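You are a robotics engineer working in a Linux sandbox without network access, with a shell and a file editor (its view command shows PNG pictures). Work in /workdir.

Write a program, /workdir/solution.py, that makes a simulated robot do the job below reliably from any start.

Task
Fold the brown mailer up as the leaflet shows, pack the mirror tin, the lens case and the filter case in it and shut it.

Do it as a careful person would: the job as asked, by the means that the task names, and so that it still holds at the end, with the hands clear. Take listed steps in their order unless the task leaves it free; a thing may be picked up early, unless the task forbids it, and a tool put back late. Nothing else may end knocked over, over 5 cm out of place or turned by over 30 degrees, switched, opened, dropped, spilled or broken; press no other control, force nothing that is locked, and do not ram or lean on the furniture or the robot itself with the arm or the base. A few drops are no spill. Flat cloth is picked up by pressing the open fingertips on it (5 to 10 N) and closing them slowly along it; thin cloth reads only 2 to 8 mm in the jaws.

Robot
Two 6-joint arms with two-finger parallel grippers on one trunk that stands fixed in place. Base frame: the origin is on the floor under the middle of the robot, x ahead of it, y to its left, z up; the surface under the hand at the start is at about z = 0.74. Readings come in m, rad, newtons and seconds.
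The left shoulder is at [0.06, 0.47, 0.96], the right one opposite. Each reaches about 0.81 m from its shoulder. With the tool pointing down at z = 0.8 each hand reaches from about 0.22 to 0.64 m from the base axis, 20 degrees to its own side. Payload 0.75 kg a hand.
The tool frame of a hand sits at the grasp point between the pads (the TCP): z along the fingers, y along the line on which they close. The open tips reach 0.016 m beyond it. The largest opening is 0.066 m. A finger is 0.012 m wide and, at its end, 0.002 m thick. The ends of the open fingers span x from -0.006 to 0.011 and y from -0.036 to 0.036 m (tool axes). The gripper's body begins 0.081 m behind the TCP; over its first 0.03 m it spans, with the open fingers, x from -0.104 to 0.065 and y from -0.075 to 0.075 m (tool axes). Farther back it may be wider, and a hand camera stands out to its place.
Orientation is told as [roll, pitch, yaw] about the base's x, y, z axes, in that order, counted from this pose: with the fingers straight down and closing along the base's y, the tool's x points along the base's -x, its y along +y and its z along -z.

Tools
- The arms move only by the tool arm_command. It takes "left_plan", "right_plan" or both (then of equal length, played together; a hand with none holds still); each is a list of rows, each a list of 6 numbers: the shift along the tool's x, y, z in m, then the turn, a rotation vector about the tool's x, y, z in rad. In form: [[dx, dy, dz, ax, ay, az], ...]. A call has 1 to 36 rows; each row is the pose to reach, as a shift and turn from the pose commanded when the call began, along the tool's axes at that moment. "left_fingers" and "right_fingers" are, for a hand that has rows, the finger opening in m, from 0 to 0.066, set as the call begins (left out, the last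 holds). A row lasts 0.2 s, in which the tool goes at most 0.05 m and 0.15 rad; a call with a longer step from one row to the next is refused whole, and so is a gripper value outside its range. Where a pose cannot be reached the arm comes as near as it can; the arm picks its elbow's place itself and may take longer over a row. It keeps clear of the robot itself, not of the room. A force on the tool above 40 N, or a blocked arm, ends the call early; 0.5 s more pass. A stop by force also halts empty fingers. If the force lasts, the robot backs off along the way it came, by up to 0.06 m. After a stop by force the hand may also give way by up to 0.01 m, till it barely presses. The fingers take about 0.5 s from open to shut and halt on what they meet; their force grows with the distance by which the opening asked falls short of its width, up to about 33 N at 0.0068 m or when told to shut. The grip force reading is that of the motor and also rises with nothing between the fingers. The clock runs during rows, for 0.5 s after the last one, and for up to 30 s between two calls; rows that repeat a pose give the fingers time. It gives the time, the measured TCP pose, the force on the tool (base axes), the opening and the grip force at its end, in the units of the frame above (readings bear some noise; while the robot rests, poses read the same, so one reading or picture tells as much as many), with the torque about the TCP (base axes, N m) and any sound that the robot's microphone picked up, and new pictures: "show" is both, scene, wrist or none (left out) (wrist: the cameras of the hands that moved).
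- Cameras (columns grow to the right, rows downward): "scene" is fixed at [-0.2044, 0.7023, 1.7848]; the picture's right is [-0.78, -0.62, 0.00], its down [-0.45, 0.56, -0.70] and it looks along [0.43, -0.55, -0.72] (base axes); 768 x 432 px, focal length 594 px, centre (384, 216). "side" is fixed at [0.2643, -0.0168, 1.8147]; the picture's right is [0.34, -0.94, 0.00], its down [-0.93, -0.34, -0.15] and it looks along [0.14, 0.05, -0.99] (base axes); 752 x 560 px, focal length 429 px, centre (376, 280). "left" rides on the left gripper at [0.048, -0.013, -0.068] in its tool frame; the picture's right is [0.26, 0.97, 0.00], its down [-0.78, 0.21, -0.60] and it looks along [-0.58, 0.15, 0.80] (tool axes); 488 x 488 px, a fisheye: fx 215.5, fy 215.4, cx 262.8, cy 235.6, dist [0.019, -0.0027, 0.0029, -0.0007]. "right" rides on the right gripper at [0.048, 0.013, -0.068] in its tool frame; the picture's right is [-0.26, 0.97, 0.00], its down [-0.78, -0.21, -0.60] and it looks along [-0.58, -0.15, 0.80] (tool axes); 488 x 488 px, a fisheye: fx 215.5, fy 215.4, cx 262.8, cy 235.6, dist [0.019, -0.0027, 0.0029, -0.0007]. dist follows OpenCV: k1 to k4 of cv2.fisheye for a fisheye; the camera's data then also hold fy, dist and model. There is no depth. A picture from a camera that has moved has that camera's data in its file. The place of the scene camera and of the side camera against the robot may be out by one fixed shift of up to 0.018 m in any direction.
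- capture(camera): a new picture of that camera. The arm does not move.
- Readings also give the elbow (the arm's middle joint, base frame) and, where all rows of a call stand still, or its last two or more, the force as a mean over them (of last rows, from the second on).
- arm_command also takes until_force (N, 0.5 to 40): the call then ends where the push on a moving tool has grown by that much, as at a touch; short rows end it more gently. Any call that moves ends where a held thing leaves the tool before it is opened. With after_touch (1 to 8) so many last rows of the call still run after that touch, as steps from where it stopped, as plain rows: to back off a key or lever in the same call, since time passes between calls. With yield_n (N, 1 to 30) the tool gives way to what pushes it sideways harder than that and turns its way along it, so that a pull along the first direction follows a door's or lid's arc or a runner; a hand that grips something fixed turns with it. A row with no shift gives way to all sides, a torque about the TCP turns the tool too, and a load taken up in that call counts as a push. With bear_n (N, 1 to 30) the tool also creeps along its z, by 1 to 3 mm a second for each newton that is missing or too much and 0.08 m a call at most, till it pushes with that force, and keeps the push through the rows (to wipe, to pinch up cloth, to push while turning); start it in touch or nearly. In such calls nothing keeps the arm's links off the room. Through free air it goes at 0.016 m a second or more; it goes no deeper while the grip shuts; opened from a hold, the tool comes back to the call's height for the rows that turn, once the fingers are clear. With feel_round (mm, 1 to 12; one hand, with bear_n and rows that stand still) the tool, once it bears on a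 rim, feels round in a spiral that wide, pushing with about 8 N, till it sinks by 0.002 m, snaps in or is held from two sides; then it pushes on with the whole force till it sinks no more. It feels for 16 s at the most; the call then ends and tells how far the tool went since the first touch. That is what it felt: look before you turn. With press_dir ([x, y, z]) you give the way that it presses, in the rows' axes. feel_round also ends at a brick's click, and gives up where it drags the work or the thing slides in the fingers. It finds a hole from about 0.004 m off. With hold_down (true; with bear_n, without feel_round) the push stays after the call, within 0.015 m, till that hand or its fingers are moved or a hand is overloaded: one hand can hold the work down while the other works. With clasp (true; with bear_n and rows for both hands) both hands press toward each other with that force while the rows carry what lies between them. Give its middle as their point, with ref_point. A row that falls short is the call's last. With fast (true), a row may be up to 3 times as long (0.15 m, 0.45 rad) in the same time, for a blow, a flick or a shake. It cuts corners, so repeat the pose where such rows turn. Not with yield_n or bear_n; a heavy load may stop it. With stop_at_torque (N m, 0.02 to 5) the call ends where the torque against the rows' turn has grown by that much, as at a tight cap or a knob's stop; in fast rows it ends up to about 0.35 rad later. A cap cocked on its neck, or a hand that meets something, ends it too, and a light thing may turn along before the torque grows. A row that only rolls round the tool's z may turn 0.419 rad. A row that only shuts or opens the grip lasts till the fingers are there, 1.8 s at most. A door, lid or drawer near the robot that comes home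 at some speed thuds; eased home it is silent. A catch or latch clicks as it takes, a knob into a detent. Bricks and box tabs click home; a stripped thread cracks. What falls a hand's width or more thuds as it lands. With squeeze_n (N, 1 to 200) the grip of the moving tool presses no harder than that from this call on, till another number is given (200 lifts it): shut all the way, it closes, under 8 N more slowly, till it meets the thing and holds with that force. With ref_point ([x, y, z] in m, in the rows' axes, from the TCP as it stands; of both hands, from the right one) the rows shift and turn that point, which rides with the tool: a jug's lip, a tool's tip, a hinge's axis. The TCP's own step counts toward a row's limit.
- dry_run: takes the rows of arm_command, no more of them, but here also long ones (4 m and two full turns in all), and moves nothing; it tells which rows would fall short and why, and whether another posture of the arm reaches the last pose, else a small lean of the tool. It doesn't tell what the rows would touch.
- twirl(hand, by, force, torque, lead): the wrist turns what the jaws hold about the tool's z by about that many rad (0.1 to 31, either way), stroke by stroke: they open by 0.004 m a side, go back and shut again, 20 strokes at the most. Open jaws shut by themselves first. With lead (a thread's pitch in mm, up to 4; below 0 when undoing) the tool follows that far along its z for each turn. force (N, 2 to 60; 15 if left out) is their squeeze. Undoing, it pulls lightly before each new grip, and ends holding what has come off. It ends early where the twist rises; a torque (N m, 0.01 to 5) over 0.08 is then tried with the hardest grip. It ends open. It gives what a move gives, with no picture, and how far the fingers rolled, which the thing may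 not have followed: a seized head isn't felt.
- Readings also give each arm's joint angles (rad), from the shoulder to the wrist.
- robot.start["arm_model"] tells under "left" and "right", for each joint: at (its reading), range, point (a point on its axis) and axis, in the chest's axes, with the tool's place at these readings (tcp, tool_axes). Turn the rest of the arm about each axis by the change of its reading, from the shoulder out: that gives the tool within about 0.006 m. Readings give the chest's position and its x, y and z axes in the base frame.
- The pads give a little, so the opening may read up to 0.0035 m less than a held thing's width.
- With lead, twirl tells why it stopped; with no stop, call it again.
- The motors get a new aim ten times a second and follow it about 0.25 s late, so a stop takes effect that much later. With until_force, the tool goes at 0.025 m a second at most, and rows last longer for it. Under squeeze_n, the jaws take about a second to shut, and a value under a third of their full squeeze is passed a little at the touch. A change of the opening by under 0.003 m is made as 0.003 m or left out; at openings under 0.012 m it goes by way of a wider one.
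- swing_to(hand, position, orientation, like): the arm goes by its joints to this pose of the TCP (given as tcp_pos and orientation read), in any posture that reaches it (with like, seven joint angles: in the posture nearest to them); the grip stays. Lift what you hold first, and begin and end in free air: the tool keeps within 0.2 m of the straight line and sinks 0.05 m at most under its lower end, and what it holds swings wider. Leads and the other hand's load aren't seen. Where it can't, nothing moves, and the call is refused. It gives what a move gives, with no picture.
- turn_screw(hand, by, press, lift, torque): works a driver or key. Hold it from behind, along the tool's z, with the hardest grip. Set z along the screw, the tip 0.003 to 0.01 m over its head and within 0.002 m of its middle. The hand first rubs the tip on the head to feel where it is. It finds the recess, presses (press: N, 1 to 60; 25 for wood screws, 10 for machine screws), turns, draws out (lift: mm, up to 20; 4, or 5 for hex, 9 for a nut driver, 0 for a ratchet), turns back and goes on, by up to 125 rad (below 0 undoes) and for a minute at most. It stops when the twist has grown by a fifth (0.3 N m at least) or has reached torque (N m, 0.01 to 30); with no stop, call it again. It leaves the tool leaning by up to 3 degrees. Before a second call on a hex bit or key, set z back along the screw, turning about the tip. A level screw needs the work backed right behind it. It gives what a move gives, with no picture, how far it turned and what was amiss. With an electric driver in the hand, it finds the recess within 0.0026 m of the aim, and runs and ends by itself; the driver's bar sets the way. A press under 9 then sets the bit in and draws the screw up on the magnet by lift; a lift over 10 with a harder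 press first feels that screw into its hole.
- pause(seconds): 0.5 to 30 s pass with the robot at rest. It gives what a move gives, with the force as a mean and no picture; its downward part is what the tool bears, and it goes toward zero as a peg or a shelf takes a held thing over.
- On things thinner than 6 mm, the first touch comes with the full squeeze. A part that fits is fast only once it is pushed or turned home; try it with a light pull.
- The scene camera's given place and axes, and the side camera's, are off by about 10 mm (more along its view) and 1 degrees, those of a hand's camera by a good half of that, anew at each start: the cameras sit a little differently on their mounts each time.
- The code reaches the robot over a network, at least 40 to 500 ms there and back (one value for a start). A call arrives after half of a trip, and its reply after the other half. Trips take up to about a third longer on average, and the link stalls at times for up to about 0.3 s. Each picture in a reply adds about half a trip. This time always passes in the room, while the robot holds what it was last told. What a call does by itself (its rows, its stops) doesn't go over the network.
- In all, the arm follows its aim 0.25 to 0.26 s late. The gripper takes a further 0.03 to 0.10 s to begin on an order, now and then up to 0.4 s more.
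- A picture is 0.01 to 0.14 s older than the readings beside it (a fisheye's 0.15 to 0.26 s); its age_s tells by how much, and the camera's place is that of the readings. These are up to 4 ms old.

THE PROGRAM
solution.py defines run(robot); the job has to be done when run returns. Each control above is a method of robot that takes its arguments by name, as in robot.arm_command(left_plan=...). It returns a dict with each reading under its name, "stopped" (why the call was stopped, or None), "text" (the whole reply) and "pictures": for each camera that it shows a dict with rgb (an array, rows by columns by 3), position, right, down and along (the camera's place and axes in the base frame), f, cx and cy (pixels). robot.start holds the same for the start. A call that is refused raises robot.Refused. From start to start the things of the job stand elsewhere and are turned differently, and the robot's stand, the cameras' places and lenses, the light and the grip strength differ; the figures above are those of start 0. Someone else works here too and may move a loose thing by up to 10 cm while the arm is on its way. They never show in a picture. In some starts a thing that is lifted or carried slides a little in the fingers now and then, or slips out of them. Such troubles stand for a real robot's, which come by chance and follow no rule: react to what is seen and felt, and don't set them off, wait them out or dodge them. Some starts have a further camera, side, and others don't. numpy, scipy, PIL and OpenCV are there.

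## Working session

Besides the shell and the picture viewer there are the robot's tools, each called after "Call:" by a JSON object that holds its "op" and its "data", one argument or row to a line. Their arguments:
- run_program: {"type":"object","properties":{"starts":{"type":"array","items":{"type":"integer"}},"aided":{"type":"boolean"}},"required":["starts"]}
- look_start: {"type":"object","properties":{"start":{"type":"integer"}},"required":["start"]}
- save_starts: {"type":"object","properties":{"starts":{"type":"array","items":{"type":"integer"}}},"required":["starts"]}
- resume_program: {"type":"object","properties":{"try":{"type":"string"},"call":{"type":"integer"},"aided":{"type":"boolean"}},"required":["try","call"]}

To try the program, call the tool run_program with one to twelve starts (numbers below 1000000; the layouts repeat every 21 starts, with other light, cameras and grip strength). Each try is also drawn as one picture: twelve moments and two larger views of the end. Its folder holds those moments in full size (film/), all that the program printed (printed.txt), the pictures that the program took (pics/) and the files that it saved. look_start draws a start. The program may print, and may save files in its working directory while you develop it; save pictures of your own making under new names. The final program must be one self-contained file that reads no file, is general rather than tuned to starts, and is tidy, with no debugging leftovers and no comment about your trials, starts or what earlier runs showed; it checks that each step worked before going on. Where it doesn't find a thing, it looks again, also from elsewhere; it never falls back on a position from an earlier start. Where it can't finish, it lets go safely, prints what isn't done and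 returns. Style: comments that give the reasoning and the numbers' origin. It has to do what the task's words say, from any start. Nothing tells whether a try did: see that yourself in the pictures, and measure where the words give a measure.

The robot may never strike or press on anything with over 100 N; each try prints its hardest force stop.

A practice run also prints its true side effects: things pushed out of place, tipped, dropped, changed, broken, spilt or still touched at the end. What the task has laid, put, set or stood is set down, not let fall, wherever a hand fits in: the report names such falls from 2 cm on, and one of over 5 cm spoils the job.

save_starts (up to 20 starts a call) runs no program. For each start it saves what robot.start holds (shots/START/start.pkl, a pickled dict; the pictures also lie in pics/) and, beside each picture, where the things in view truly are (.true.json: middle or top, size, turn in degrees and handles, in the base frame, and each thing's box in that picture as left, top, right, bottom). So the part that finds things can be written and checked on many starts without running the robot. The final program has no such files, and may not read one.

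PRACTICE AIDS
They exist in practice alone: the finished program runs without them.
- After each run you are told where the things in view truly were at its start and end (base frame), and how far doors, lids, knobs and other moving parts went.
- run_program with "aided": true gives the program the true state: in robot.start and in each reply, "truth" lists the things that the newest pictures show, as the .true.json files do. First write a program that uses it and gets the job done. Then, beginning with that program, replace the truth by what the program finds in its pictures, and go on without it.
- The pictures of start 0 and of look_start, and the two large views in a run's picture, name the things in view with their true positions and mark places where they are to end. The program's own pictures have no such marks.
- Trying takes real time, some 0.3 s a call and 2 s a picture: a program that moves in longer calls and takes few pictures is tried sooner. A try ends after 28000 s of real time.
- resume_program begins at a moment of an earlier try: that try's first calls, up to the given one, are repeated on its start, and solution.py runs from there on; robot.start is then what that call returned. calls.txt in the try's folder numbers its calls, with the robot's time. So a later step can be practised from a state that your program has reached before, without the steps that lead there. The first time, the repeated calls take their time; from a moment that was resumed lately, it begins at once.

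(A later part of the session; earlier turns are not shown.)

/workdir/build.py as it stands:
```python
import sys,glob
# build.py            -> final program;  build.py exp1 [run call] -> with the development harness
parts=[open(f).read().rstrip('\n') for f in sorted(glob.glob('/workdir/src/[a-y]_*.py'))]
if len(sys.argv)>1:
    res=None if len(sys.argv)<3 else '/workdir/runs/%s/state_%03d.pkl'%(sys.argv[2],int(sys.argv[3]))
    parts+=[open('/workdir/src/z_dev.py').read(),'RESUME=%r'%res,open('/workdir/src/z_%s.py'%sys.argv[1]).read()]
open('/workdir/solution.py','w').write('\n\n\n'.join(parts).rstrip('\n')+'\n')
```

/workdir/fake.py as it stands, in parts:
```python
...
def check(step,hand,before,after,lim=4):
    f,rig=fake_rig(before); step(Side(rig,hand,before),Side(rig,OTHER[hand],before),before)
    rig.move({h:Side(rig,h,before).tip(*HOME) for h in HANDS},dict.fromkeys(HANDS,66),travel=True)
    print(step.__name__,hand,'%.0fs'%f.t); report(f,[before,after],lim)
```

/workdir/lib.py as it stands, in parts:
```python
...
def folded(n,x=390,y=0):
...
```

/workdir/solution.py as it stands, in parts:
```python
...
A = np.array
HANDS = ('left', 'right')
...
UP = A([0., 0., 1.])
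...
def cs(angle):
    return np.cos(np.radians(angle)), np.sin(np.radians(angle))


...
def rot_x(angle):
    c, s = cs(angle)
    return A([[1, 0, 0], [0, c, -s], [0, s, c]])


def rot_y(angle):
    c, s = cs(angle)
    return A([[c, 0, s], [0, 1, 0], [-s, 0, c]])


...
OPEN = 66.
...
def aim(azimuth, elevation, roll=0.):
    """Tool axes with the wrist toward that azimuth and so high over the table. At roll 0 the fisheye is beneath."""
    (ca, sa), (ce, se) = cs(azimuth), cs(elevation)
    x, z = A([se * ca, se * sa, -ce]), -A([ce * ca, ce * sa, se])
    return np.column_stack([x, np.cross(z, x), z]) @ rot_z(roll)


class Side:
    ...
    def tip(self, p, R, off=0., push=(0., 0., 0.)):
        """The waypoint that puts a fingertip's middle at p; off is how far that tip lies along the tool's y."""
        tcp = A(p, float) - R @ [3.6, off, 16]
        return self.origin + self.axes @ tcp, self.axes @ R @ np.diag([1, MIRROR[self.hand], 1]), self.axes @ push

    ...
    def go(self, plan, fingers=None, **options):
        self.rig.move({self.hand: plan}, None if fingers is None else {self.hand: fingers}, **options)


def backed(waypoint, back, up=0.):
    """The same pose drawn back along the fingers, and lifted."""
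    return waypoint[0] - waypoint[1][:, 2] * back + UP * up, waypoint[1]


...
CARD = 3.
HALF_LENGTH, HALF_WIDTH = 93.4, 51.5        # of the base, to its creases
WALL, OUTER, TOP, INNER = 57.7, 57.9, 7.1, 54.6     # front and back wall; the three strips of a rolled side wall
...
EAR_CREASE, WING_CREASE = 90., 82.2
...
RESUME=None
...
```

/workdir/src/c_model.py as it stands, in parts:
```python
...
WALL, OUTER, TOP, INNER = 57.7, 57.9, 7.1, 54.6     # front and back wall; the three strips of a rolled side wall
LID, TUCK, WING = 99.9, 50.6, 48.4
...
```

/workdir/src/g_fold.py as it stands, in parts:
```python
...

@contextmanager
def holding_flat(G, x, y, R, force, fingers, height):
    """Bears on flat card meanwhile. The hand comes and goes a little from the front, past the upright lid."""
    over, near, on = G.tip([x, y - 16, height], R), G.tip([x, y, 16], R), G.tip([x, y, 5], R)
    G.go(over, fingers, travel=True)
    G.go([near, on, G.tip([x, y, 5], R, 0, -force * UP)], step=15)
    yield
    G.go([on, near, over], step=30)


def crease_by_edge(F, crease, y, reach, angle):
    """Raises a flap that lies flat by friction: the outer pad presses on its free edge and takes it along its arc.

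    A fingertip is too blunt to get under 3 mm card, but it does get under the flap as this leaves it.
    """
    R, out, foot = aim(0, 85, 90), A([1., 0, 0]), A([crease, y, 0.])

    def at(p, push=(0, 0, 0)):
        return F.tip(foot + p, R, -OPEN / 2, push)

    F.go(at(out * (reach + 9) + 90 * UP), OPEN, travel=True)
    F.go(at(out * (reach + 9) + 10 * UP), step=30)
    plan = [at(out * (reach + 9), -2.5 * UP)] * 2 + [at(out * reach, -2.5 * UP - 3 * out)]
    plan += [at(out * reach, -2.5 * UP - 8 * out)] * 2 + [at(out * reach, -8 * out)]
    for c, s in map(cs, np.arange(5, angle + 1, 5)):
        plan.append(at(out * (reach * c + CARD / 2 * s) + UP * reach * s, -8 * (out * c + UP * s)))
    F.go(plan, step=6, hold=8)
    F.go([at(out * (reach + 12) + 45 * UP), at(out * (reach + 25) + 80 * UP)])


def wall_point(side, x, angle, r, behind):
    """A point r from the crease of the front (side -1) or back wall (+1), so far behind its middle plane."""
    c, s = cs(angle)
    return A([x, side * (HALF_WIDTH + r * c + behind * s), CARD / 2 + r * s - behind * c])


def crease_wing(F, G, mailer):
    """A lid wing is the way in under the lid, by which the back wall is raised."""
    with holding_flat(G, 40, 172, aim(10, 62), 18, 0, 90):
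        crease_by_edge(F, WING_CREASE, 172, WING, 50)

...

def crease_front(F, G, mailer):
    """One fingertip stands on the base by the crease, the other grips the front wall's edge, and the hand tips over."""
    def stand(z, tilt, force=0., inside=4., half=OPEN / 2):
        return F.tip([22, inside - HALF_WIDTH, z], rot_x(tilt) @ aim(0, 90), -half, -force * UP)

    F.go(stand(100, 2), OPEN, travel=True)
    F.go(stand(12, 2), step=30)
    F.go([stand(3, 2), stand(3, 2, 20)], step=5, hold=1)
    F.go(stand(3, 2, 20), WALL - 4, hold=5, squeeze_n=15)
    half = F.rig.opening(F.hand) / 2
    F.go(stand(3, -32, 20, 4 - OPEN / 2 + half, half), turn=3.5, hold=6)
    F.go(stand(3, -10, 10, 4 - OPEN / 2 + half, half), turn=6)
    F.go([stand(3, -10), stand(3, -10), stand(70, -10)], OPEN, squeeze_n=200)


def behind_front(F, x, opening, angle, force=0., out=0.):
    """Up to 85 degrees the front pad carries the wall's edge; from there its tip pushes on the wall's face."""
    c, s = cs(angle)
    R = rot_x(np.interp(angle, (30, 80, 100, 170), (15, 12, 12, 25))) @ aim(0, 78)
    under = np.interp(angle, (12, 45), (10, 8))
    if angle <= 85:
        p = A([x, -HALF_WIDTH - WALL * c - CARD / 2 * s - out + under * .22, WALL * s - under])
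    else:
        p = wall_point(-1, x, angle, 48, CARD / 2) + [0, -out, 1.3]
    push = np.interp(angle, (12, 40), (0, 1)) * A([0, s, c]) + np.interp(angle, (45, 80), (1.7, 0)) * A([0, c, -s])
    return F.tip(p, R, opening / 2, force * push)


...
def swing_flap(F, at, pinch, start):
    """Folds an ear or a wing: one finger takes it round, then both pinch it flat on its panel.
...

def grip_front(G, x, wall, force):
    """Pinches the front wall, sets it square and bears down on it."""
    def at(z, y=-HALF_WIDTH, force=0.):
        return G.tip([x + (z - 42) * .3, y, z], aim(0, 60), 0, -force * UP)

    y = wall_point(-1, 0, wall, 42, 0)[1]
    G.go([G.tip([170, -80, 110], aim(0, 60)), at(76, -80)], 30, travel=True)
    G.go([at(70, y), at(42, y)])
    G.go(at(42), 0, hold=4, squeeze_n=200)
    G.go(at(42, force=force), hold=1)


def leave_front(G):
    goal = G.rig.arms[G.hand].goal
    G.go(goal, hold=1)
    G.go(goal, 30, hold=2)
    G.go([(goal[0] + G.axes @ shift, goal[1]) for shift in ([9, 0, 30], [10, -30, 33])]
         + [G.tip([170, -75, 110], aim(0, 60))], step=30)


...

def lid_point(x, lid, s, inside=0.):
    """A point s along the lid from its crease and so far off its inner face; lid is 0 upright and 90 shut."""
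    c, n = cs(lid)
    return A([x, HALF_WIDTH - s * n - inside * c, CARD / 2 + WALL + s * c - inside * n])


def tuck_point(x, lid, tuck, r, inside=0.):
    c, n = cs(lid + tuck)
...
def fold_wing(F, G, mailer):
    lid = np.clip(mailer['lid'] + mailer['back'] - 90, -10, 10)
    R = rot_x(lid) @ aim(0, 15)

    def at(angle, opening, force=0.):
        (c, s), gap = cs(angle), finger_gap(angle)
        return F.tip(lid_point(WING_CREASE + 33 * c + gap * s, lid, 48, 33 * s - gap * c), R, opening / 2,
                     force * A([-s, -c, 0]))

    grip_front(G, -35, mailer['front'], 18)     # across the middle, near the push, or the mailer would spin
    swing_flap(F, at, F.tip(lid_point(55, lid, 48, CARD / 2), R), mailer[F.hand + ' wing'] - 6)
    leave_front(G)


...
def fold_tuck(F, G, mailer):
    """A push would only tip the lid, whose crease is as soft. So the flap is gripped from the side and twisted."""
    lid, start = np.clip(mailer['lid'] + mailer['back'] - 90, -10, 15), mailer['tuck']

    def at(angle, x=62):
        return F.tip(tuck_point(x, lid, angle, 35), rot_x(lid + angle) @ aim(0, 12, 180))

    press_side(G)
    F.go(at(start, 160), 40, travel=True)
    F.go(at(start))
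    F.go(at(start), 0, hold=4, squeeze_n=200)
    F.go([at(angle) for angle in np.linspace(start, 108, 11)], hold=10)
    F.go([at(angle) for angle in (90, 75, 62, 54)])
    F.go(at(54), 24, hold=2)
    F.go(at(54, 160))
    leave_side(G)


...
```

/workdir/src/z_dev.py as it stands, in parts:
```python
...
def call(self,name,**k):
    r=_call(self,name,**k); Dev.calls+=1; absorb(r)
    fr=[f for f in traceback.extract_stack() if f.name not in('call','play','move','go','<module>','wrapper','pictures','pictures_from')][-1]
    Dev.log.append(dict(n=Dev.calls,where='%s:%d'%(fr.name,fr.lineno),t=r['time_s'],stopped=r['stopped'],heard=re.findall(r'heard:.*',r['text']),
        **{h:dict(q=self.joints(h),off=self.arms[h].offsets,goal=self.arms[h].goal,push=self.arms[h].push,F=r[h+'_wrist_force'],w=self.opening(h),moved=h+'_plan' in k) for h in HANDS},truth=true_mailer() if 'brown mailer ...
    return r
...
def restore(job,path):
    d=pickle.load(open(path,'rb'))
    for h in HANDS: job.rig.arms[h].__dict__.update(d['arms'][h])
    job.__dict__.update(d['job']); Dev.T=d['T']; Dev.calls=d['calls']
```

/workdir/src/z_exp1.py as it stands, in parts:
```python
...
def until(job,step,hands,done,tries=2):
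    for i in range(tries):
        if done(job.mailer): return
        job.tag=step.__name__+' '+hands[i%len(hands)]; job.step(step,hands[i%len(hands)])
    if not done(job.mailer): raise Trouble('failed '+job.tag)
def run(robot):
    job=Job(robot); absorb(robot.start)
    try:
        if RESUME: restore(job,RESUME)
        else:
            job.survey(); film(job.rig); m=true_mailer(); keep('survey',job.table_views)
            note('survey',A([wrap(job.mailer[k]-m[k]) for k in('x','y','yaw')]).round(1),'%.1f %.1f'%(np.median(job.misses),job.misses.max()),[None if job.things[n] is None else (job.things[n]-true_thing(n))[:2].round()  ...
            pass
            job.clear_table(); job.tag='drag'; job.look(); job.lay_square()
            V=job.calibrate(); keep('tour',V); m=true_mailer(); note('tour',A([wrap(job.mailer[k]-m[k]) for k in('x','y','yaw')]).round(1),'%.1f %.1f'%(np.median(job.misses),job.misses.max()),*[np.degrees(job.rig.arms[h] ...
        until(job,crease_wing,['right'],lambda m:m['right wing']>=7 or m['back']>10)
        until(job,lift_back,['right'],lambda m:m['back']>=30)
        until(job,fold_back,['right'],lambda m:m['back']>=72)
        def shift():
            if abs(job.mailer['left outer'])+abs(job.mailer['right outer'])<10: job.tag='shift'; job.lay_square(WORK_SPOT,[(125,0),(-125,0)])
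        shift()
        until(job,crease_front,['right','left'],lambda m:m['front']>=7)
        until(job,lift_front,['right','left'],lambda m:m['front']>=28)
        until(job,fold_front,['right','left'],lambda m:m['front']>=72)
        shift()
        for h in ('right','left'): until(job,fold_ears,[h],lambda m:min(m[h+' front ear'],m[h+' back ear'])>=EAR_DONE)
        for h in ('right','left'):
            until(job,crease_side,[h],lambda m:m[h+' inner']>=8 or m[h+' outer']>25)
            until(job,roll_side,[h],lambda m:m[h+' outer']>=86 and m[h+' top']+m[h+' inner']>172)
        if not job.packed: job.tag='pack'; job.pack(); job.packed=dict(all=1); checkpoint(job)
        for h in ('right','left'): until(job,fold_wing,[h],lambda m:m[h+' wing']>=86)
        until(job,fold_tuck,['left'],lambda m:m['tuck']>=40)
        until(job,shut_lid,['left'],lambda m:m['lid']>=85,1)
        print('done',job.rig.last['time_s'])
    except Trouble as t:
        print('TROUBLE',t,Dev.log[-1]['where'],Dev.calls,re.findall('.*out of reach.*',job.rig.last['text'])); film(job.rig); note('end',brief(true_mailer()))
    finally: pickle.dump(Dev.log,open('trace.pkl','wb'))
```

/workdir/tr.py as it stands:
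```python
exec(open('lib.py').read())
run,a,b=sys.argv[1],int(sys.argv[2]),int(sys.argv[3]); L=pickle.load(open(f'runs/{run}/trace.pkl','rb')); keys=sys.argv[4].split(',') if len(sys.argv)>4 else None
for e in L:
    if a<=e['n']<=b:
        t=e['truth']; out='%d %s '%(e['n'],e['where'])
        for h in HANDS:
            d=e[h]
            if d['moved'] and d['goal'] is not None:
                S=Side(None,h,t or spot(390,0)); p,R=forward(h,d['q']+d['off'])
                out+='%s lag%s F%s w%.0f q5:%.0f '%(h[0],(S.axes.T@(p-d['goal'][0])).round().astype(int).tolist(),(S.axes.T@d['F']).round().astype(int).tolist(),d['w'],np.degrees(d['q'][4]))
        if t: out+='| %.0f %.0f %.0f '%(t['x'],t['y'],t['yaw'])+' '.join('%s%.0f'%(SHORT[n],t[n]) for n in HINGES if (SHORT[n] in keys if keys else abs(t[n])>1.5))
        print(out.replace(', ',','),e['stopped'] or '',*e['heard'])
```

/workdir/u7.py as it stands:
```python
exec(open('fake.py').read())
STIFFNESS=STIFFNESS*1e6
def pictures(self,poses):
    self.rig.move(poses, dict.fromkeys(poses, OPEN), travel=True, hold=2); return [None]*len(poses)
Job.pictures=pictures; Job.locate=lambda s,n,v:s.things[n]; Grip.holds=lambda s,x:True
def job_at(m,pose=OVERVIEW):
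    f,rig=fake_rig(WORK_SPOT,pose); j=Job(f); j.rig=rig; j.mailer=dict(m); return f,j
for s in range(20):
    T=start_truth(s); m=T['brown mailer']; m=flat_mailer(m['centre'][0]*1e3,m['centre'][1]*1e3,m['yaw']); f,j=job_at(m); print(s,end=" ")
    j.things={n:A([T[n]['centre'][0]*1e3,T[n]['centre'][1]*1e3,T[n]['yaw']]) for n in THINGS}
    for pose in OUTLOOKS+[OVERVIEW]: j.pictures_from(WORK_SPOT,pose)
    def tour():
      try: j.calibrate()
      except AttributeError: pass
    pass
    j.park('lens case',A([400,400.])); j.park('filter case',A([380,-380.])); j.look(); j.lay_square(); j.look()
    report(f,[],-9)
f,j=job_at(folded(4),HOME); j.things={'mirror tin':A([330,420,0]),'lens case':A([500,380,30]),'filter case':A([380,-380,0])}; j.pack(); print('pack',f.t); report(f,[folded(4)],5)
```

```bash
cd /workdir && python3 - <<'EOF'
import re
p='src/g_fold.py'; s=open(p).read()
a=s.index('def grip_front('); b=s.index('def lid_point(')
new='''@contextmanager
def holding_front(G, x, wall, force):
    """Pinches the front wall, sets it square and bears down on it meanwhile."""
    def at(z, y=-HALF_WIDTH, force=0.):
        return G.tip([x + (z - 42) * .3, y, z], aim(0, 60), 0, -force * UP)

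    y, aside = wall_point(-1, 0, wall, 42, 0)[1], G.tip([170, -80, 110], aim(0, 60))
    G.go([aside, at(76, -80)], 30, travel=True)
    G.go([at(70, y), at(42, y)])
    G.go(at(42), 0, hold=4, squeeze_n=200)
    G.go(at(42, force=force), hold=1)
    yield
    G.go(at(42), hold=1)
    G.go(at(42), 30, hold=2)
    G.go([at(72), at(76, -80), aside], step=30)


@contextmanager
def holding_ear(G, wall):
    """Pinches the back ear, or the finished side wall round it, and bears down, which pulls the back wall square."""
    def at(wall, force=0.):
        lean = rot_x(wall - 90)
        return G.tip(A([EAR_CREASE, HALF_WIDTH, CARD / 2]) + lean @ [0, -32, 20], lean @ rot_x(30) @ aim(0, 90, -90), 0,
                     -force * UP)

    aside = G.tip([170, -30, 115], rot_x(20) @ aim(0, 80, -90))
    G.go([aside, backed(at(wall), 70)], 30, travel=True)
    G.go(at(wall))
    G.go(at(wall), 0, hold=4, squeeze_n=200)
    G.go(at(91, 12), step=4, turn=3.5, hold=1)
    yield
    G.go(at(90), hold=1)
    G.go(at(90), 30, hold=2)
    G.go([backed(at(90), 70), aside], step=30)


def crease_side(F, G, mailer):
    with holding_front(G, 50, mailer['front'], 16):
        crease_by_edge(F, HALF_LENGTH + OUTER + TOP, -25, INNER, 55)


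def on_inner(F, outer, top, inner, r, slope, opening=0., force=0., down=0.):
    """The leading fingertip on the inner wall, r from its crease, for these angles of the side's three creases."""
    total = outer + top + inner
    x, z = (A([HALF_LENGTH, CARD / 2]) + OUTER * A(cs(outer)) + TOP * A(cs(outer + top)) + r * A(cs(total))
            + np.interp(total, (13, 75, 130, 170), (7, 3.7, 3.7, 1.5)) * A(cs(total - 90)))
    c, s = cs(total + 90)
    tilt = np.interp(outer + top, (0, 60, 80, 95), (0, 12, 12, 25))     # to the front, to clear the upright lid
    return F.tip([x, -12, z], rot_x(tilt) @ aim(0, slope, 90), opening / 2, force * A([c, 0, s]) - down * UP)


def lift_side(F, G, mailer):
    """A fingertip far out under the inner wall lifts the whole side, which then rests half way up."""
    at, R = partial(on_inner, F), aim(0, 50, 90)
    with holding_front(G, 50, mailer['front'], 16):
        F.go(F.tip([223, -15, 75], R), 0, travel=True)
        F.go([F.tip([223, -15, 10], R), F.tip([223, -15, 2.5], R)])
        F.go([F.tip([209, -15, 2.5], R), F.tip([204, -15, 14], R, 0, [-2, 0, 1]), at(0, 7, 38, 45, 50, 0, 2)], step=6)
        F.go([at(outer, 7, inner, 45, slope, 0, 2) for outer, inner, slope in (
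            (8, 36, 50), (16, 32, 50), (26, 28, 50), (36, 26, 50), (47, 25, 55), (58, 25, 62), (70, 25, 72),
            (82, 25, 76), (92, 25, 78))], step=12)
        F.go([at(outer, 3, 15, 45, slope) for outer, slope in ((75, 68), (55, 52), (30, 42))]
             + [backed(at(30, 3, 15, 45, 42), 40, 40)], step=25)


def roll_side(F, G, mailer):
    """Stands the outer wall up, rolls the inner wall over the ears and clicks its tab into the base."""
    outer, top, inner = (mailer[f'{F.hand} {strip}'] for strip in ('outer', 'top', 'inner'))
    R = rot_x(23) @ aim(0, 90, 90)

    def at(outer, least_top, least_inner, *arguments):
        return on_inner(F, outer, max(top - 4, least_top), max(inner - 4, least_inner), *arguments)

    # The ear of a back wall that leans out stands too high for the top strip to fold over it.
    with holding_ear(G, mailer['back']):
        first = at(min(outer - 10, 45), 3, 15, 17, 40, 40)
        F.go(backed(first, 50, 30), 40, travel=True)
        F.go(first)
        # The push is close to the narrow top strip, so that this is folded too and not only the inner wall.
        F.go([at(angle, 5, 20, 17, slope, 40, 1.5) for angle, slope in ((45, 43), (60, 53), (75, 68), (91, 80))], step=8)
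        F.go([at(91, *angles, 18, slope, 40, 2, 2) for *angles, slope in ((35, 28, 85), (60, 34, 88), (85, 42, 90))], step=5)
        # With the other finger behind the outer wall, the hand wipes the inner wall down and pinches it at its foot.
        for z, opening in ((36, 36), (24, 34), (13, 32)):
            F.go(F.tip([83 + (36 - z) / 23, -8, z], R), opening, step=5)
        F.go(F.tip([90, -8, 12], R), 0, step=2, hold=5, squeeze_n=14)

    def rolled(angle, force=0.):
        return F.tip(A([93., -8, 53]) + rot_y(-angle) @ [-3, 0, -4], rot_y(-angle) @ R, 0, -force * UP)

    # The tab now stands over its slot. Gripped at the top and rolled inward, the inner wall sinks till it clicks.
    F.go(F.tip([87, -8, 13], R), 20, hold=2, squeeze_n=200)
    F.go(F.tip([88, -8, 49], R), step=8, hold=1)
    F.go(rolled(0), 0, hold=8, squeeze_n=17)
    clicks = F.rig.clicks
    for angle in (8, 14, 20, 26, 32):
        F.go(rolled(angle, 6), turn=2.3, hold=1)
        if F.rig.clicks > clicks:
            break
    # A wall that has not caught springs open, and would wedge between half open fingers.
    F.go(rolled(angle), OPEN, hold=3, squeeze_n=200)
    F.go([rolled(10), F.tip([90, -25, 105], R), F.tip([170, -25, 115], R)])


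'''
s=s[:a]+new+s[b:]
s=s.replace('''    grip_front(G, -35, mailer['front'], 18)     # across the middle, near the push, or the mailer would spin
    swing_flap(F, at, F.tip(lid_point(55, lid, 48, CARD / 2), R), mailer[F.hand + ' wing'] - 6)
    leave_front(G)
''','''    with holding_front(G, -35, mailer['front'], 18):        # across the middle, near the push, or the mailer would spin
        swing_flap(F, at, F.tip(lid_point(55, lid, 48, CARD / 2), R), mailer[F.hand + ' wing'] - 6)
''')
a=s.index('def crease_front('); b=s.index('def behind_front(')
s=s[:a]+s[a:b].replace(', 20)',', 16)').replace('-32, 20,','-32, 16,').replace('(3, 2','(3, 2.4').replace('(12, 2)','(12, 2.4)').replace('(100, 2)','(100, 2.4)')+s[b:]
open(p,'w').write(s)
p='src/z_exp1.py'; s=open(p).read()
s=s.replace("""m[h+' inner']>=8 or m[h+' outer']>25)
""","""m[h+' inner']+m[h+' top']>=9 or m[h+' outer']>25)
            until(job,lift_side,[h],lambda m:m[h+' outer']>25)
""").replace("if RESUME: restore(job,RESUME)","if RESUME: restore(job,RESUME[int(os.getcwd().split('start')[-1])])")
open(p,'w').write(s)
p='src/z_dev.py'; s=open(p).read()
s=s.replace("F=r[h+'_wrist_force'],","F=r[h+'_wrist_force'],M=r[h+'_torque'],")
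open(p,'w').write(s)
open('build.py','w').write('''import sys,glob
# build.py -> final program;  build.py exp1 [run:call ...] -> with the development harness
parts=[open(f).read().rstrip('\\n') for f in sorted(glob.glob('/workdir/src/[a-y]_*.py'))]
if len(sys.argv)>1:
    res={int(a.split(':')[0].split('start')[1]):'/workdir/runs/%s/state_%03d.pkl'%(a.split(':')[0],int(a.split(':')[1])) for a in sys.argv[2:]}
    parts+=[open('/workdir/src/z_dev.py').read(),'RESUME=%r'%res,open('/workdir/src/z_%s.py'%sys.argv[1]).read()]
open('/workdir/solution.py','w').write('\\n\\n\\n'.join(parts).rstrip('\\n')+'\\n')
''')
EOF
sed -n '/^def crease_front/,/^def behind/p' src/g_fold.py
cat > u9.py <<'EOF'
exec(open('fake.py').read())
STIFFNESS=STIFFNESS*1e6
for h in HANDS:
    a=folded(3); a.update(back=76,lid=10,front=90); a[h+' outer']=42; a[h+' top']=8; a[h+' inner']=12
    b=dict(a,back=90); b[h+' outer']=b[h+' top']=b[h+' inner']=90
    check(roll_side,h,a,b)
    a0=dict(a); a0[h+' outer']=0
    if h=='left': check(lift_side,h,a0,a)
EOF
python3 u9.py
```

```text
def crease_front(F, G, mailer):
    """One fingertip stands on the base by the crease, the other grips the front wall's edge, and the hand tips over."""
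    def stand(z, tilt, force=0., inside=4., half=OPEN / 2):
        return F.tip([22, inside - HALF_WIDTH, z], rot_x(tilt) @ aim(0, 90), -half, -force * UP)

    F.go(stand(100, 2.4), OPEN, travel=True)
    F.go(stand(12, 2.4), step=30)
    F.go([stand(3, 2.4), stand(3, 2.4, 16)], step=5, hold=1)
    F.go(stand(3, 2.4, 16), WALL - 4, hold=5, squeeze_n=15)
    half = F.rig.opening(F.hand) / 2
    F.go(stand(3, -32, 16, 4 - OPEN / 2 + half, half), turn=3.5, hold=6)
    F.go(stand(3, -10, 10, 4 - OPEN / 2 + half, half), turn=6)
    F.go([stand(3, -10), stand(3, -10), stand(70, -10)], OPEN, squeeze_n=200)


def behind_front(F, x, opening, angle, force=0., out=0.):
roll_side left 55s
  holding_ear 215 r1 -1 fish/right wing@78
  holding_ear 216 r0 -1 f+/right back ear@7|r1 -1 f+/right back ear@7
  holding_ear 217 r0 -1 f+/right back ear@7|r1 -1 f+/right back ear@7
  roll_side 267 l0 -1 f-/left inner@4
  roll_side 268 l1 0 d405/tuck@116
  roll_side 271 l1 -1 d405/tuck@116
  roll_side 271 l1 -1 d405/tuck@135
  roll_side 271 l1 -1 d405/tuck@126|l0 -0 f+/left outer@0
  roll_side 272 l0 -1 f+/left front ear@35|l1 -1 f-/left inner@-0
  holding_ear 219 r0 -1 f+/right back ear@7|r1 -1 f+/right back ear@7
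  roll_side 278 l0 2 f+/left outer@-0|l1 -1 d405/tuck@126
  roll_side 279 l1 -1 d405/tuck@116
  roll_side 280 l0 2 f-/left front ear@0|l1 -1 f-/left inner@4
  roll_side 283 l0 1 f-/left front ear@-0|l1 -1 f+/left outer@11
  roll_side 283 l0 1 f-/left front ear@-0|l1 -1 f+/left outer@4
  roll_side 283 l0 0 f-/left front ear@-0|l1 -1 f+/left outer@-0
  roll_side 283 l0 0 f-/left front ear@-0|l1 -1 f+/left outer@4
  roll_side 283 l0 -0 f-/left front ear@-0|l1 -1 f-/left inner@14
  roll_side 287 l0 -1 f-/front@61|l1 -1 d405/tuck@116
  roll_side 288 l0 3 f-/front@56|l1 -1 d405/tuck@116
lift_side left 30s
  holding_front 197 r0 -1 f+/front@-0|r1 -1 f+/front@-0
  holding_front 198 r0 -1 f+/front@-0|r1 -1 f+/front@-0
  lift_side 245 l0 -1 f+/left inner@4
  lift_side 246 l1 -1 f+/left inner@4
  lift_side 249 l1 -1 f+/left inner@7
  holding_front 200 r0 -1 f+/front@-0|r1 -1 f+/front@-0
roll_side right 55s
  holding_ear 215 l1 -1 fish/left wing@78
  holding_ear 216 l0 -1 f-/left back ear@7|l1 -1 f-/left back ear@7
  holding_ear 217 l0 -1 f-/left back ear@7|l1 -1 f-/left back ear@7
  roll_side 267 r0 -1 f+/right inner@4
  roll_side 268 r1 0 d405/tuck@116
  roll_side 271 r1 -1 d405/tuck@116
  roll_side 271 r1 -1 d405/tuck@135
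  roll_side 271 r1 -1 d405/tuck@126|r0 -0 f-/right outer@0
  roll_side 272 r0 -1 f-/right front ear@35|r1 -1 f+/right inner@-0
  holding_ear 219 l0 -1 f-/left back ear@7|l1 -1 f-/left back ear@7
  roll_side 278 r0 2 f-/right outer@-0|r1 -1 d405/tuck@125
  roll_side 279 r1 -1 d405/tuck@116
  roll_side 280 r0 2 f+/right front ear@0|r1 -1 f+/right inner@4
  roll_side 283 r0 1 f+/right front ear@-0|r1 -1 f-/right outer@11
  roll_side 283 r0 1 f+/right front ear@-0|r1 -1 f-/right outer@4
  roll_side 283 r0 0 f+/right front ear@-0|r1 -1 f-/right outer@-0
  roll_side 283 r0 0 f+/right front ear@-0|r1 -1 f-/right outer@4
  roll_side 283 r0 -0 f+/right front ear@-0|r1 -1 f+/right inner@14
  roll_side 287 r0 -1 f+/front@61|r1 -1 d405/tuck@116
  roll_side 288 r0 3 f+/front@56|r1 -1 d405/tuck@116
```

```bash
cd /workdir && python3 build.py exp1 054_start11:210 054_start0:221 054_start15:128 054_start3:217
```

```text
(no output)
```

Call:
{"op": "resume_program", "data": {
  "try": "054_start11",
  "call": 210,
  "aided": true
}}

```text
start 11: the program ran to its end; ended at 587 s after 59 calls; force stops 1, the hardest at 40 N; side effects: optics mailer front is still touched; optics mailer right dust is still touched; optics mailer left inner is still touched; picture: runs/055_start11/film.png
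truly, at the start (base frame, m): brown mailer middle [0.241, 0.065, 0.741], turned -104.0 degrees; mirror tin middle [0.336, 0.46, 0.748], turned -21.0 degrees; brown mailer inside top [0.245, 0.064, 0.743], turned -104.0 degrees; lens case middle [0.431, 0.274, 0.748], turned -173.0 degrees; filter case middle [0.382, -0.246, 0.748], turned -178.0 degrees; brown mailer back wall middle [0.319, 0.045, 0.741], turned to -0.0 degrees (shut 90.0, open 0.0); brown mailer right back ear middle [0.29, -0.063, 0.741], turned to 0.0 degrees (shut 90.0, open 0.0); brown mailer right outer wall middle [0.211, -0.054, 0.741], turned to -0.0 degrees (shut 90.0, open 0.0); brown mailer lid middle [0.396, 0.026, 0.741], turned to -0.0 degrees (shut 90.0, open 0.0); brown mailer right lid wing middle [0.37, -0.074, 0.741], turned to 0.0 degrees (shut 90.0, open 0.0); brown mailer right wall top middle [0.203, -0.085, 0.741], turned to -0.0 degrees (shut 90.0, open 0.0); brown mailer front wall middle [0.163, 0.085, 0.741], turned to 0.0 degrees (shut 90.0, open 0.0); brown mailer left inner wall middle [0.287, 0.246, 0.741], turned to -0.0 degrees (shut 90.0, open 0.0); brown mailer right front ear middle [0.137, -0.024, 0.741], turned to -0.0 degrees (shut 90.0, open 0.0); brown mailer left back ear middle [0.345, 0.155, 0.741], turned to 0.0 degrees (shut 90.0, open 0.0); brown mailer right inner wall middle [0.195, -0.116, 0.741], turned to 0.0 degrees (shut 90.0, open 0.0)
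truly, at the end (base frame, m): brown mailer middle [0.42, -0.04, 0.742], turned -78.0 degrees; mirror tin middle [0.336, 0.46, 0.748], turned -21.0 degrees; brown mailer inside top [0.424, -0.039, 0.743], turned -78.0 degrees; lens case middle [0.395, 0.341, 0.748], turned 1.0 degrees; filter case middle [0.373, -0.383, 0.748], turned 1.0 degrees; brown mailer left inner wall middle [0.391, 0.098, 0.812], turned to 34.7 degrees (shut 90.0, open 0.0); brown mailer front wall middle [0.369, -0.051, 0.77], turned to 87.4 degrees (shut 90.0, open 0.0); brown mailer right front ear middle [0.409, -0.135, 0.77], turned to 89.4 degrees (shut 90.0, open 0.0); brown mailer left wall top middle [0.391, 0.097, 0.781], turned to 16.3 degrees (shut 90.0, open 0.0); brown mailer right wall top middle [0.439, -0.129, 0.8], turned to 83.7 degrees (shut 90.0, open 0.0); brown mailer right inner wall middle [0.438, -0.125, 0.772], turned to 95.6 degrees (shut 90.0, open 0.0); brown mailer left lid wing middle [0.458, 0.073, 0.849], turned to 1.4 degrees (shut 90.0, open 0.0); brown mailer right outer wall middle [0.44, -0.132, 0.771], turned to 89.5 degrees (shut 90.0, open 0.0); brown mailer left outer wall middle [0.396, 0.073, 0.76], turned to 39.5 degrees (shut 90.0, open 0.0); brown mailer left front ear middle [0.373, 0.039, 0.77], turned to 96.5 degrees (shut 90.0, open 0.0); brown mailer right back ear middle [0.471, -0.122, 0.772], turned to 89.8 degrees (shut 90.0, open 0.0)
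truly, parts that move: brown mailer back wall turns from 90 (shut) to 0 (open) degrees: -0 at the start, -0 to 91.6 on the way, 85.9 at the end; brown mailer right back ear turns from 90 (shut) to 0 (open) degrees: 0 at the start, -24.2 to 172 on the way, 89.8 at the end; brown mailer right outer wall turns from 90 (shut) to 0 (open) degrees: -0 at the start, -0 to 90.6 on the way, 89.5 at the end; brown mailer lid turns from 90 (shut) to 0 (open) degrees: -0 at the start, -1.6 to 20 on the way, 18.8 at the end; brown mailer right lid wing turns from 90 (shut) to 0 (open) degrees: 0 at the start, 0 to 117.5 on the way, 85.2 at the end; brown mailer right wall top turns from 90 (shut) to 0 (open) degrees: -0 at the start, -0 to 98.1 on the way, 83.7 at the end; brown mailer front wall turns from 90 (shut) to 0 (open) degrees: 0 at the start, 0 to 154.1 on the way, 87.4 at the end; brown mailer left inner wall turns from 90 (shut) to 0 (open) degrees: -0 at the start, -0 to 34.7 on the way, 34.7 at the end
TROUBLE a move ended early (stopped in row 19 (left hand): the force on the tool passed its limit at 40 N (the readings are from after the stop); the commanded pose is now the measured one) lift_side:1059 268 []
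```

```bash
cd /workdir; cat runs/055_start11/log.txt
```

```text
224 496s lift_side right 391 -1 -86 f90 b77 l4 lfe97 lbe96 rfe96 rbe96 rw16 ro41 rt10 ri8 | [ 4.9  4.2 -0.7] 0.99
247 543s roll_side right 393 -1 -87 f91 b88 lfe97 lbe92 rfe90 rbe90 rw81 ro90 rt86 ri94 | [ 4.1  4.1 -0.5] 0.97
260 569s crease_side left 398 -8 -80 f87 b82 l14 lfe97 lbe92 lt3 li11 rfe89 rbe89 rw81 ro90 rt84 ri95 | [5.1 4.4 0.1] 1.00
end 420 -40 -78 f87 b86 l19 lfe96 lbe92 lo40 lt16 li35 rfe89 rbe90 rw85 ro90 rt84 ri96
```

```bash
cd /workdir && python3 tr.py 055_start11 225 270 f,b,l,rw,ro,rt,ri,lo,lt,li
```

```text
225 holding_ear:1027 l lag[0,-2,-1] F[5,-2,0] w30 q5:54 | 391 -1 -86 f90 b77 l4 lo0 lt0 li0 rw16 ro41 rt10 ri8 
226 holding_ear:1028 l lag[0,0,1] F[3,-3,1] w30 q5:47 | 391 -1 -86 f90 b77 l4 lo0 lt0 li0 rw16 ro41 rt10 ri8 
227 holding_ear:1029 l lag[-1,2,1] F[-1,2,7] w2 q5:46 | 392 0 -87 f90 b78 l4 lo0 lt0 li0 rw16 ro41 rt10 ri8 
228 holding_ear:1030 l lag[-1,4,4] F[0,2,17] w2 q5:41 | 392 0 -86 f91 b86 l4 lo0 lt0 li0 rw16 ro41 rt10 ri8 
229 roll_side:1077 r lag[-1,0,1] F[-1,1,0] w40 q5:51 | 392 0 -86 f91 b86 l4 lo0 lt0 li0 rw16 ro41 rt10 ri8 
230 roll_side:1078 r lag[1,1,0] F[2,-3,2] w40 q5:46 | 392 0 -86 f91 b86 l4 lo0 lt0 li0 rw16 ro41 rt10 ri8 
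231 roll_side:1080 r lag[2,2,0] F[7,-2,3] w39 q5:29 | 391 1 -87 f91 b86 l4 lo1 lt0 li0 rw118 ro90 rt9 ri6 
232 roll_side:1081 r lag[0,1,3] F[3,-1,7] w40 q5:41 | 391 1 -87 f91 b86 l4 lo1 lt0 li0 rw81 ro91 rt98 ri27 
233 roll_side:1084 r lag[-2,-1,2] F[3,-2,4] w36 q5:42 | 391 1 -87 f91 b86 l4 lo1 lt0 li0 rw81 ro90 rt98 ri39 
234 roll_side:1084 r lag[-2,0,2] F[-3,0,4] w34 q5:40 | 391 1 -87 f91 b86 l4 lo1 lt0 li0 rw81 ro89 rt98 ri53 
235 roll_side:1084 r lag[-1,0,1] F[-2,0,5] w33 q5:39 | 391 1 -87 f91 b86 l4 lo1 lt0 li0 rw81 ro89 rt98 ri61 
236 roll_side:1085 r lag[0,-1,2] F[-3,0,0] w9 q5:38 | 390 1 -87 f91 b86 l4 lo1 lt0 li0 rw81 ro90 rt72 ri108 
237 holding_ear:1032 l lag[-1,3,3] F[6,-3,6] w2 q5:41 | 390 0 -87 f91 b86 l4 lo1 lt0 li0 rw81 ro90 rt72 ri108 
238 holding_ear:1033 l lag[0,0,-1] F[-2,2,1] w30 q5:41 | 391 0 -87 f91 b86 l4 lo1 lt0 li0 rw81 ro90 rt72 ri108 
239 holding_ear:1034 l lag[-1,0,2] F[-4,3,-1] w30 q5:33 | 391 -1 -87 f91 b86 l4 lo1 lt0 li0 rw81 ro90 rt72 ri108 
240 roll_side:1091 r lag[0,0,1] F[4,-2,2] w19 q5:39 | 391 -1 -87 f91 b86 l4 lo1 lt0 li0 rw81 ro90 rt77 ri102 
241 roll_side:1092 r lag[-1,-1,-1] F[-1,2,-3] w20 q5:43 | 391 -1 -87 f91 b86 l-2 lo1 lt0 li0 rw81 ro90 rt77 ri102 
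242 roll_side:1093 r lag[0,0,1] F[-4,3,0] w9 q5:42 | 392 0 -87 f91 b86 l-2 lo1 lt0 li0 rw81 ro90 rt77 ri103 
243 roll_side:1096 r lag[1,1,0] F[5,-3,8] w10 q5:53 | 393 -2 -87 f91 b86 l-2 lo1 lt0 li0 rw81 ro90 rt86 ri94  heard: click
244 roll_side:1100 r lag[0,-1,-3] F[1,0,1] w66 q5:52 | 393 -1 -87 f91 b88 l-1 lo1 lt0 li0 rw81 ro90 rt86 ri94 
245 roll_side:1101 r lag[-1,-1,-2] F[-4,3,-1] w66 q5:42 | 393 -1 -87 f91 b88 l-1 lo0 lt0 li0 rw81 ro90 rt86 ri94 
246 look:1266 l lag[-1,0,0] F[0,0,1] w66 q5:47 r lag[-1,0,-1] F[0,-1,1] w66 q5:46 | 393 -1 -87 f91 b88 l-1 lo0 lt0 li0 rw81 ro90 rt86 ri94 
248 holding_front:1008 r lag[1,1,0] F[3,-2,0] w30 q5:33 | 393 -1 -87 f91 b88 l-1 lo0 lt0 li0 rw81 ro90 rt86 ri94 
249 holding_front:1009 r lag[-4,2,10] F[4,-4,10] w30 q5:32 | 394 -1 -87 f91 b88 l13 lo0 lt0 li0 rw92 ro90 rt86 ri94 
250 holding_front:1010 r lag[-4,4,9] F[-2,0,12] w2 q5:33 | 393 -1 -86 f83 b87 l14 lo0 lt0 li0 rw94 ro90 rt86 ri94 
251 holding_front:1011 r lag[-1,1,5] F[-2,-2,20] w2 q5:33 | 391 -3 -85 f83 b83 l20 lo0 lt0 li0 rw94 ro89 rt86 ri94 
252 crease_by_edge:844 l lag[0,1,0] F[3,-3,0] w66 q5:53 | 391 -4 -85 f83 b82 l20 lo0 lt0 li0 rw94 ro89 rt86 ri94 
253 crease_by_edge:845 l lag[-2,-1,2] F[-1,1,2] w66 q5:40 | 391 -4 -84 f83 b82 l20 lo1 lt0 li0 rw94 ro89 rt86 ri94 
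254 crease_by_edge:850 l lag[3,1,-2] F[6,2,0] w66 q5:48 | 391 -5 -83 f83 b82 l20 lo0 lt16 li29 rw94 ro89 rt84 ri95 
255 crease_by_edge:851 l lag[-1,0,0] F[-2,4,-1] w66 q5:50 | 392 -5 -83 f83 b82 l20 lo0 lt3 li11 rw94 ro89 rt84 ri95 
256 holding_front:1013 r lag[-2,5,7] F[4,-3,6] w2 q5:33 | 396 -2 -86 f83 b82 l20 lo0 lt3 li11 rw94 ro90 rt84 ri95 
257 holding_front:1014 r lag[-3,2,5] F[-1,2,9] w31 q5:32 | 407 -3 -82 f87 b82 l14 lo0 lt3 li11 rw94 ro90 rt84 ri95 
258 holding_front:1015 r lag[-1,-1,-1] F[-2,4,-3] w30 q5:39 | 398 -8 -80 f87 b82 l14 lo0 lt3 li11 rw81 ro90 rt84 ri95 
259 look:1266 l lag[-1,1,2] F[-3,4,-1] w66 q5:47 r lag[0,0,1] F[1,-4,0] w66 q5:47 | 398 -8 -80 f87 b82 l14 lo0 lt3 li11 rw81 ro90 rt84 ri95 
261 holding_front:1008 r lag[2,-1,1] F[3,-3,1] w30 q5:39 | 398 -8 -80 f88 b82 l9 lo0 lt3 li11 rw81 ro90 rt84 ri95 
262 holding_front:1009 r lag[-2,4,6] F[3,-4,7] w30 q5:39 | 409 -1 -76 f88 b90 l17 lo0 lt3 li11 rw86 ro90 rt84 ri95 
263 holding_front:1010 r lag[-2,6,8] F[1,-2,7] w3 q5:39 | 402 -1 -75 f85 b87 l17 lo0 lt3 li11 rw86 ro90 rt84 ri95 
264 holding_front:1011 r lag[-1,4,6] F[0,6,27] w3 q5:39 | 401 -2 -74 f84 b86 l19 lo0 lt3 li11 rw85 ro90 rt84 ri95 
265 lift_side:1056 l lag[0,1,3] F[0,2,2] w0 q5:34 | 401 -2 -74 f84 b86 l19 lo0 lt3 li11 rw85 ro90 rt84 ri95 
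266 lift_side:1057 l lag[0,-1,2] F[2,-3,3] w0 q5:34 | 401 -2 -74 f84 b86 l19 lo0 lt3 li11 rw85 ro90 rt84 ri95 
267 lift_side:1058 l lag[0,3,3] F[4,1,0] w0 q5:31 | 402 -4 -74 f84 b86 l19 lo-0 lt16 li34 rw85 ro90 rt84 ri95 
268 lift_side:1059 l lag[38,23,-11] F[-4,1,0] w0 q5:42 | 420 -40 -78 f87 b86 l19 lo40 lt16 li35 rw85 ro90 rt84 ri96 stopped in row 19 (left hand): the force on the tool passed its limit at 40 N (the readings are from after the stop); the commanded pose is now the measured one
```

View /workdir/runs/055_start11/film.png

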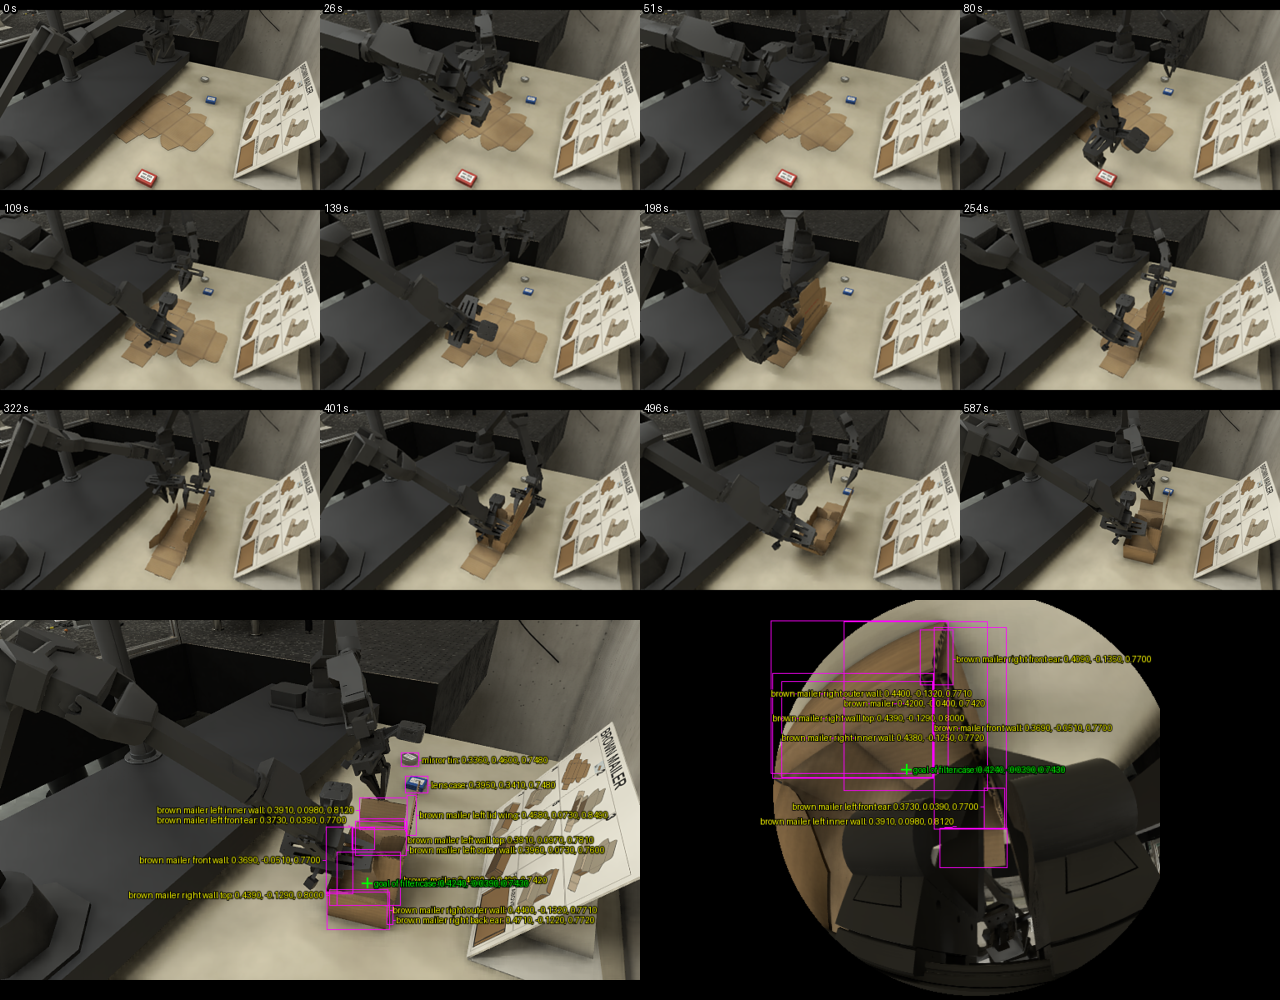

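```bash
cd /workdir && python3 - <<'EOF'
p='src/g_fold.py'; s=open(p).read()
lid='''def lid_point(x, lid, s, inside=0.):
    """A point s along the lid from its crease and so far off its inner face; lid is 0 upright and 90 shut."""
    c, n = cs(lid)
    return A([x, HALF_WIDTH - s * n - inside * c, CARD / 2 + WALL + s * c - inside * n])


'''
assert lid in s
s=s.replace(lid,'')
s=s.replace('def crease_side(', lid+'''def lean_lid(F, G, mailer):
    """Bends the lid and one wing back a little. A wing that leans in is caught by the side wall as that comes up."""
    def at(lid, azimuth, inside=CARD / 2, x=80):
        return F.tip(lid_point(x, lid, 55, inside), rot_x(min(lid, 0) / 2) @ aim(azimuth, 18), -OPEN / 2)

    lid = mailer['lid']
    clear = 12 + WING * cs(np.clip(mailer[F.hand + ' wing'], 0, 60))[1]
    with holding_ear(G, mailer['back']):
        F.go(at(lid, 0, clear, 165), OPEN, travel=True)
        F.go(at(lid, 0, clear))
        F.go([at(lid, 25), at(lid / 2 - 14, 25), at(-28, 25)], step=8, hold=5)
        F.go([at(-8, 10, 14), at(-8, 0, 25, 165)], step=15)


def crease_side(''')
s=s.replace("np.clip(mailer['lid'] + mailer['back'] - 90, -10, 10)","mailer['lid'] + mailer['back'] - 90").replace("np.clip(mailer['lid'] + mailer['back'] - 90, -10, 15)","mailer['lid'] + mailer['back'] - 90")
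open(p,'w').write(s)
p='src/z_exp1.py'; s=open(p).read()
s=s.replace("""        for h in ('right','left'):
            until(job,crease_side""","""        if job.mailer['right outer']<80: until(job,lean_lid,['right'],lambda m:m['lid']<-2 and m['right wing']<8)
        for h in ('right','left'):
            until(job,crease_side""")
open(p,'w').write(s)
EOF
cat > u9.py <<'EOF'
exec(open('fake.py').read())
STIFFNESS=STIFFNESS*1e6
for h in HANDS:
    a=folded(3); a.update(back=76,lid=10,front=90); a[h+' wing']=16
    b=dict(a,back=90,lid=-28); b[h+' wing']=-20
    check(lean_lid,h,a,b)
EOF
python3 u9.py; python3 u7.py 2>&1 | tail -22
```

```text
lean_lid left 28s
  holding_ear 216 r0 -1 f+/right back ear@7|r1 -1 f+/right back ear@7
  holding_ear 217 r0 -1 f+/right back ear@7|r1 -1 f+/right back ear@7
  lean_lid 240 l0 -1 f+/left wing@32|l1 -1 f+/lid@-0
  lean_lid 241 l0 -1 f+/lid@4|l1 -1 f+/left wing@32
  holding_ear 219 r0 -1 f+/right back ear@7|r1 -1 f+/right back ear@7
lean_lid right 28s
  holding_ear 216 l0 -1 f-/left back ear@7|l1 -1 f-/left back ear@7
  holding_ear 217 l0 -1 f-/left back ear@7|l1 -1 f-/left back ear@7
  lean_lid 240 r0 -1 f-/right wing@32|r1 -1 f-/lid@0
  lean_lid 241 r0 -1 f-/lid@4|r1 -1 f-/right wing@32
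  holding_ear 219 l0 -1 f-/left back ear@7|l1 -1 f-/left back ear@7
0 1 2 3 4 5 6 7 8 9   pick 143 rstand 7 
  pick 144 rstand 12 
10 11 12 13 14 15 16 17   drag 53 rstand 10 
18 19   pick 143 lstand -2 
  pick 144 lstand -2 
  pick 145 lstand 8 
pack 101.2
  carry_in 183 l0 3 f+/base@0
  carry_in 184 l0 3 f+/base@-0
  pack_at_end 173 l0 4 f+/base@-0
  carry_in 183 l0 3 f-/base@0
  carry_in 184 l0 3 f+/base@-0
  pack_at_end 173 l0 4 f+/base@0
  carry_in 183 r0 5 f-/base@0
  carry_in 184 r0 5 f+/base@-0
  pack 202 r0 5 fish/tuck@100
```

```bash
cd /workdir && python3 build.py exp1 054_start11:210
```

```text
(no output)
```

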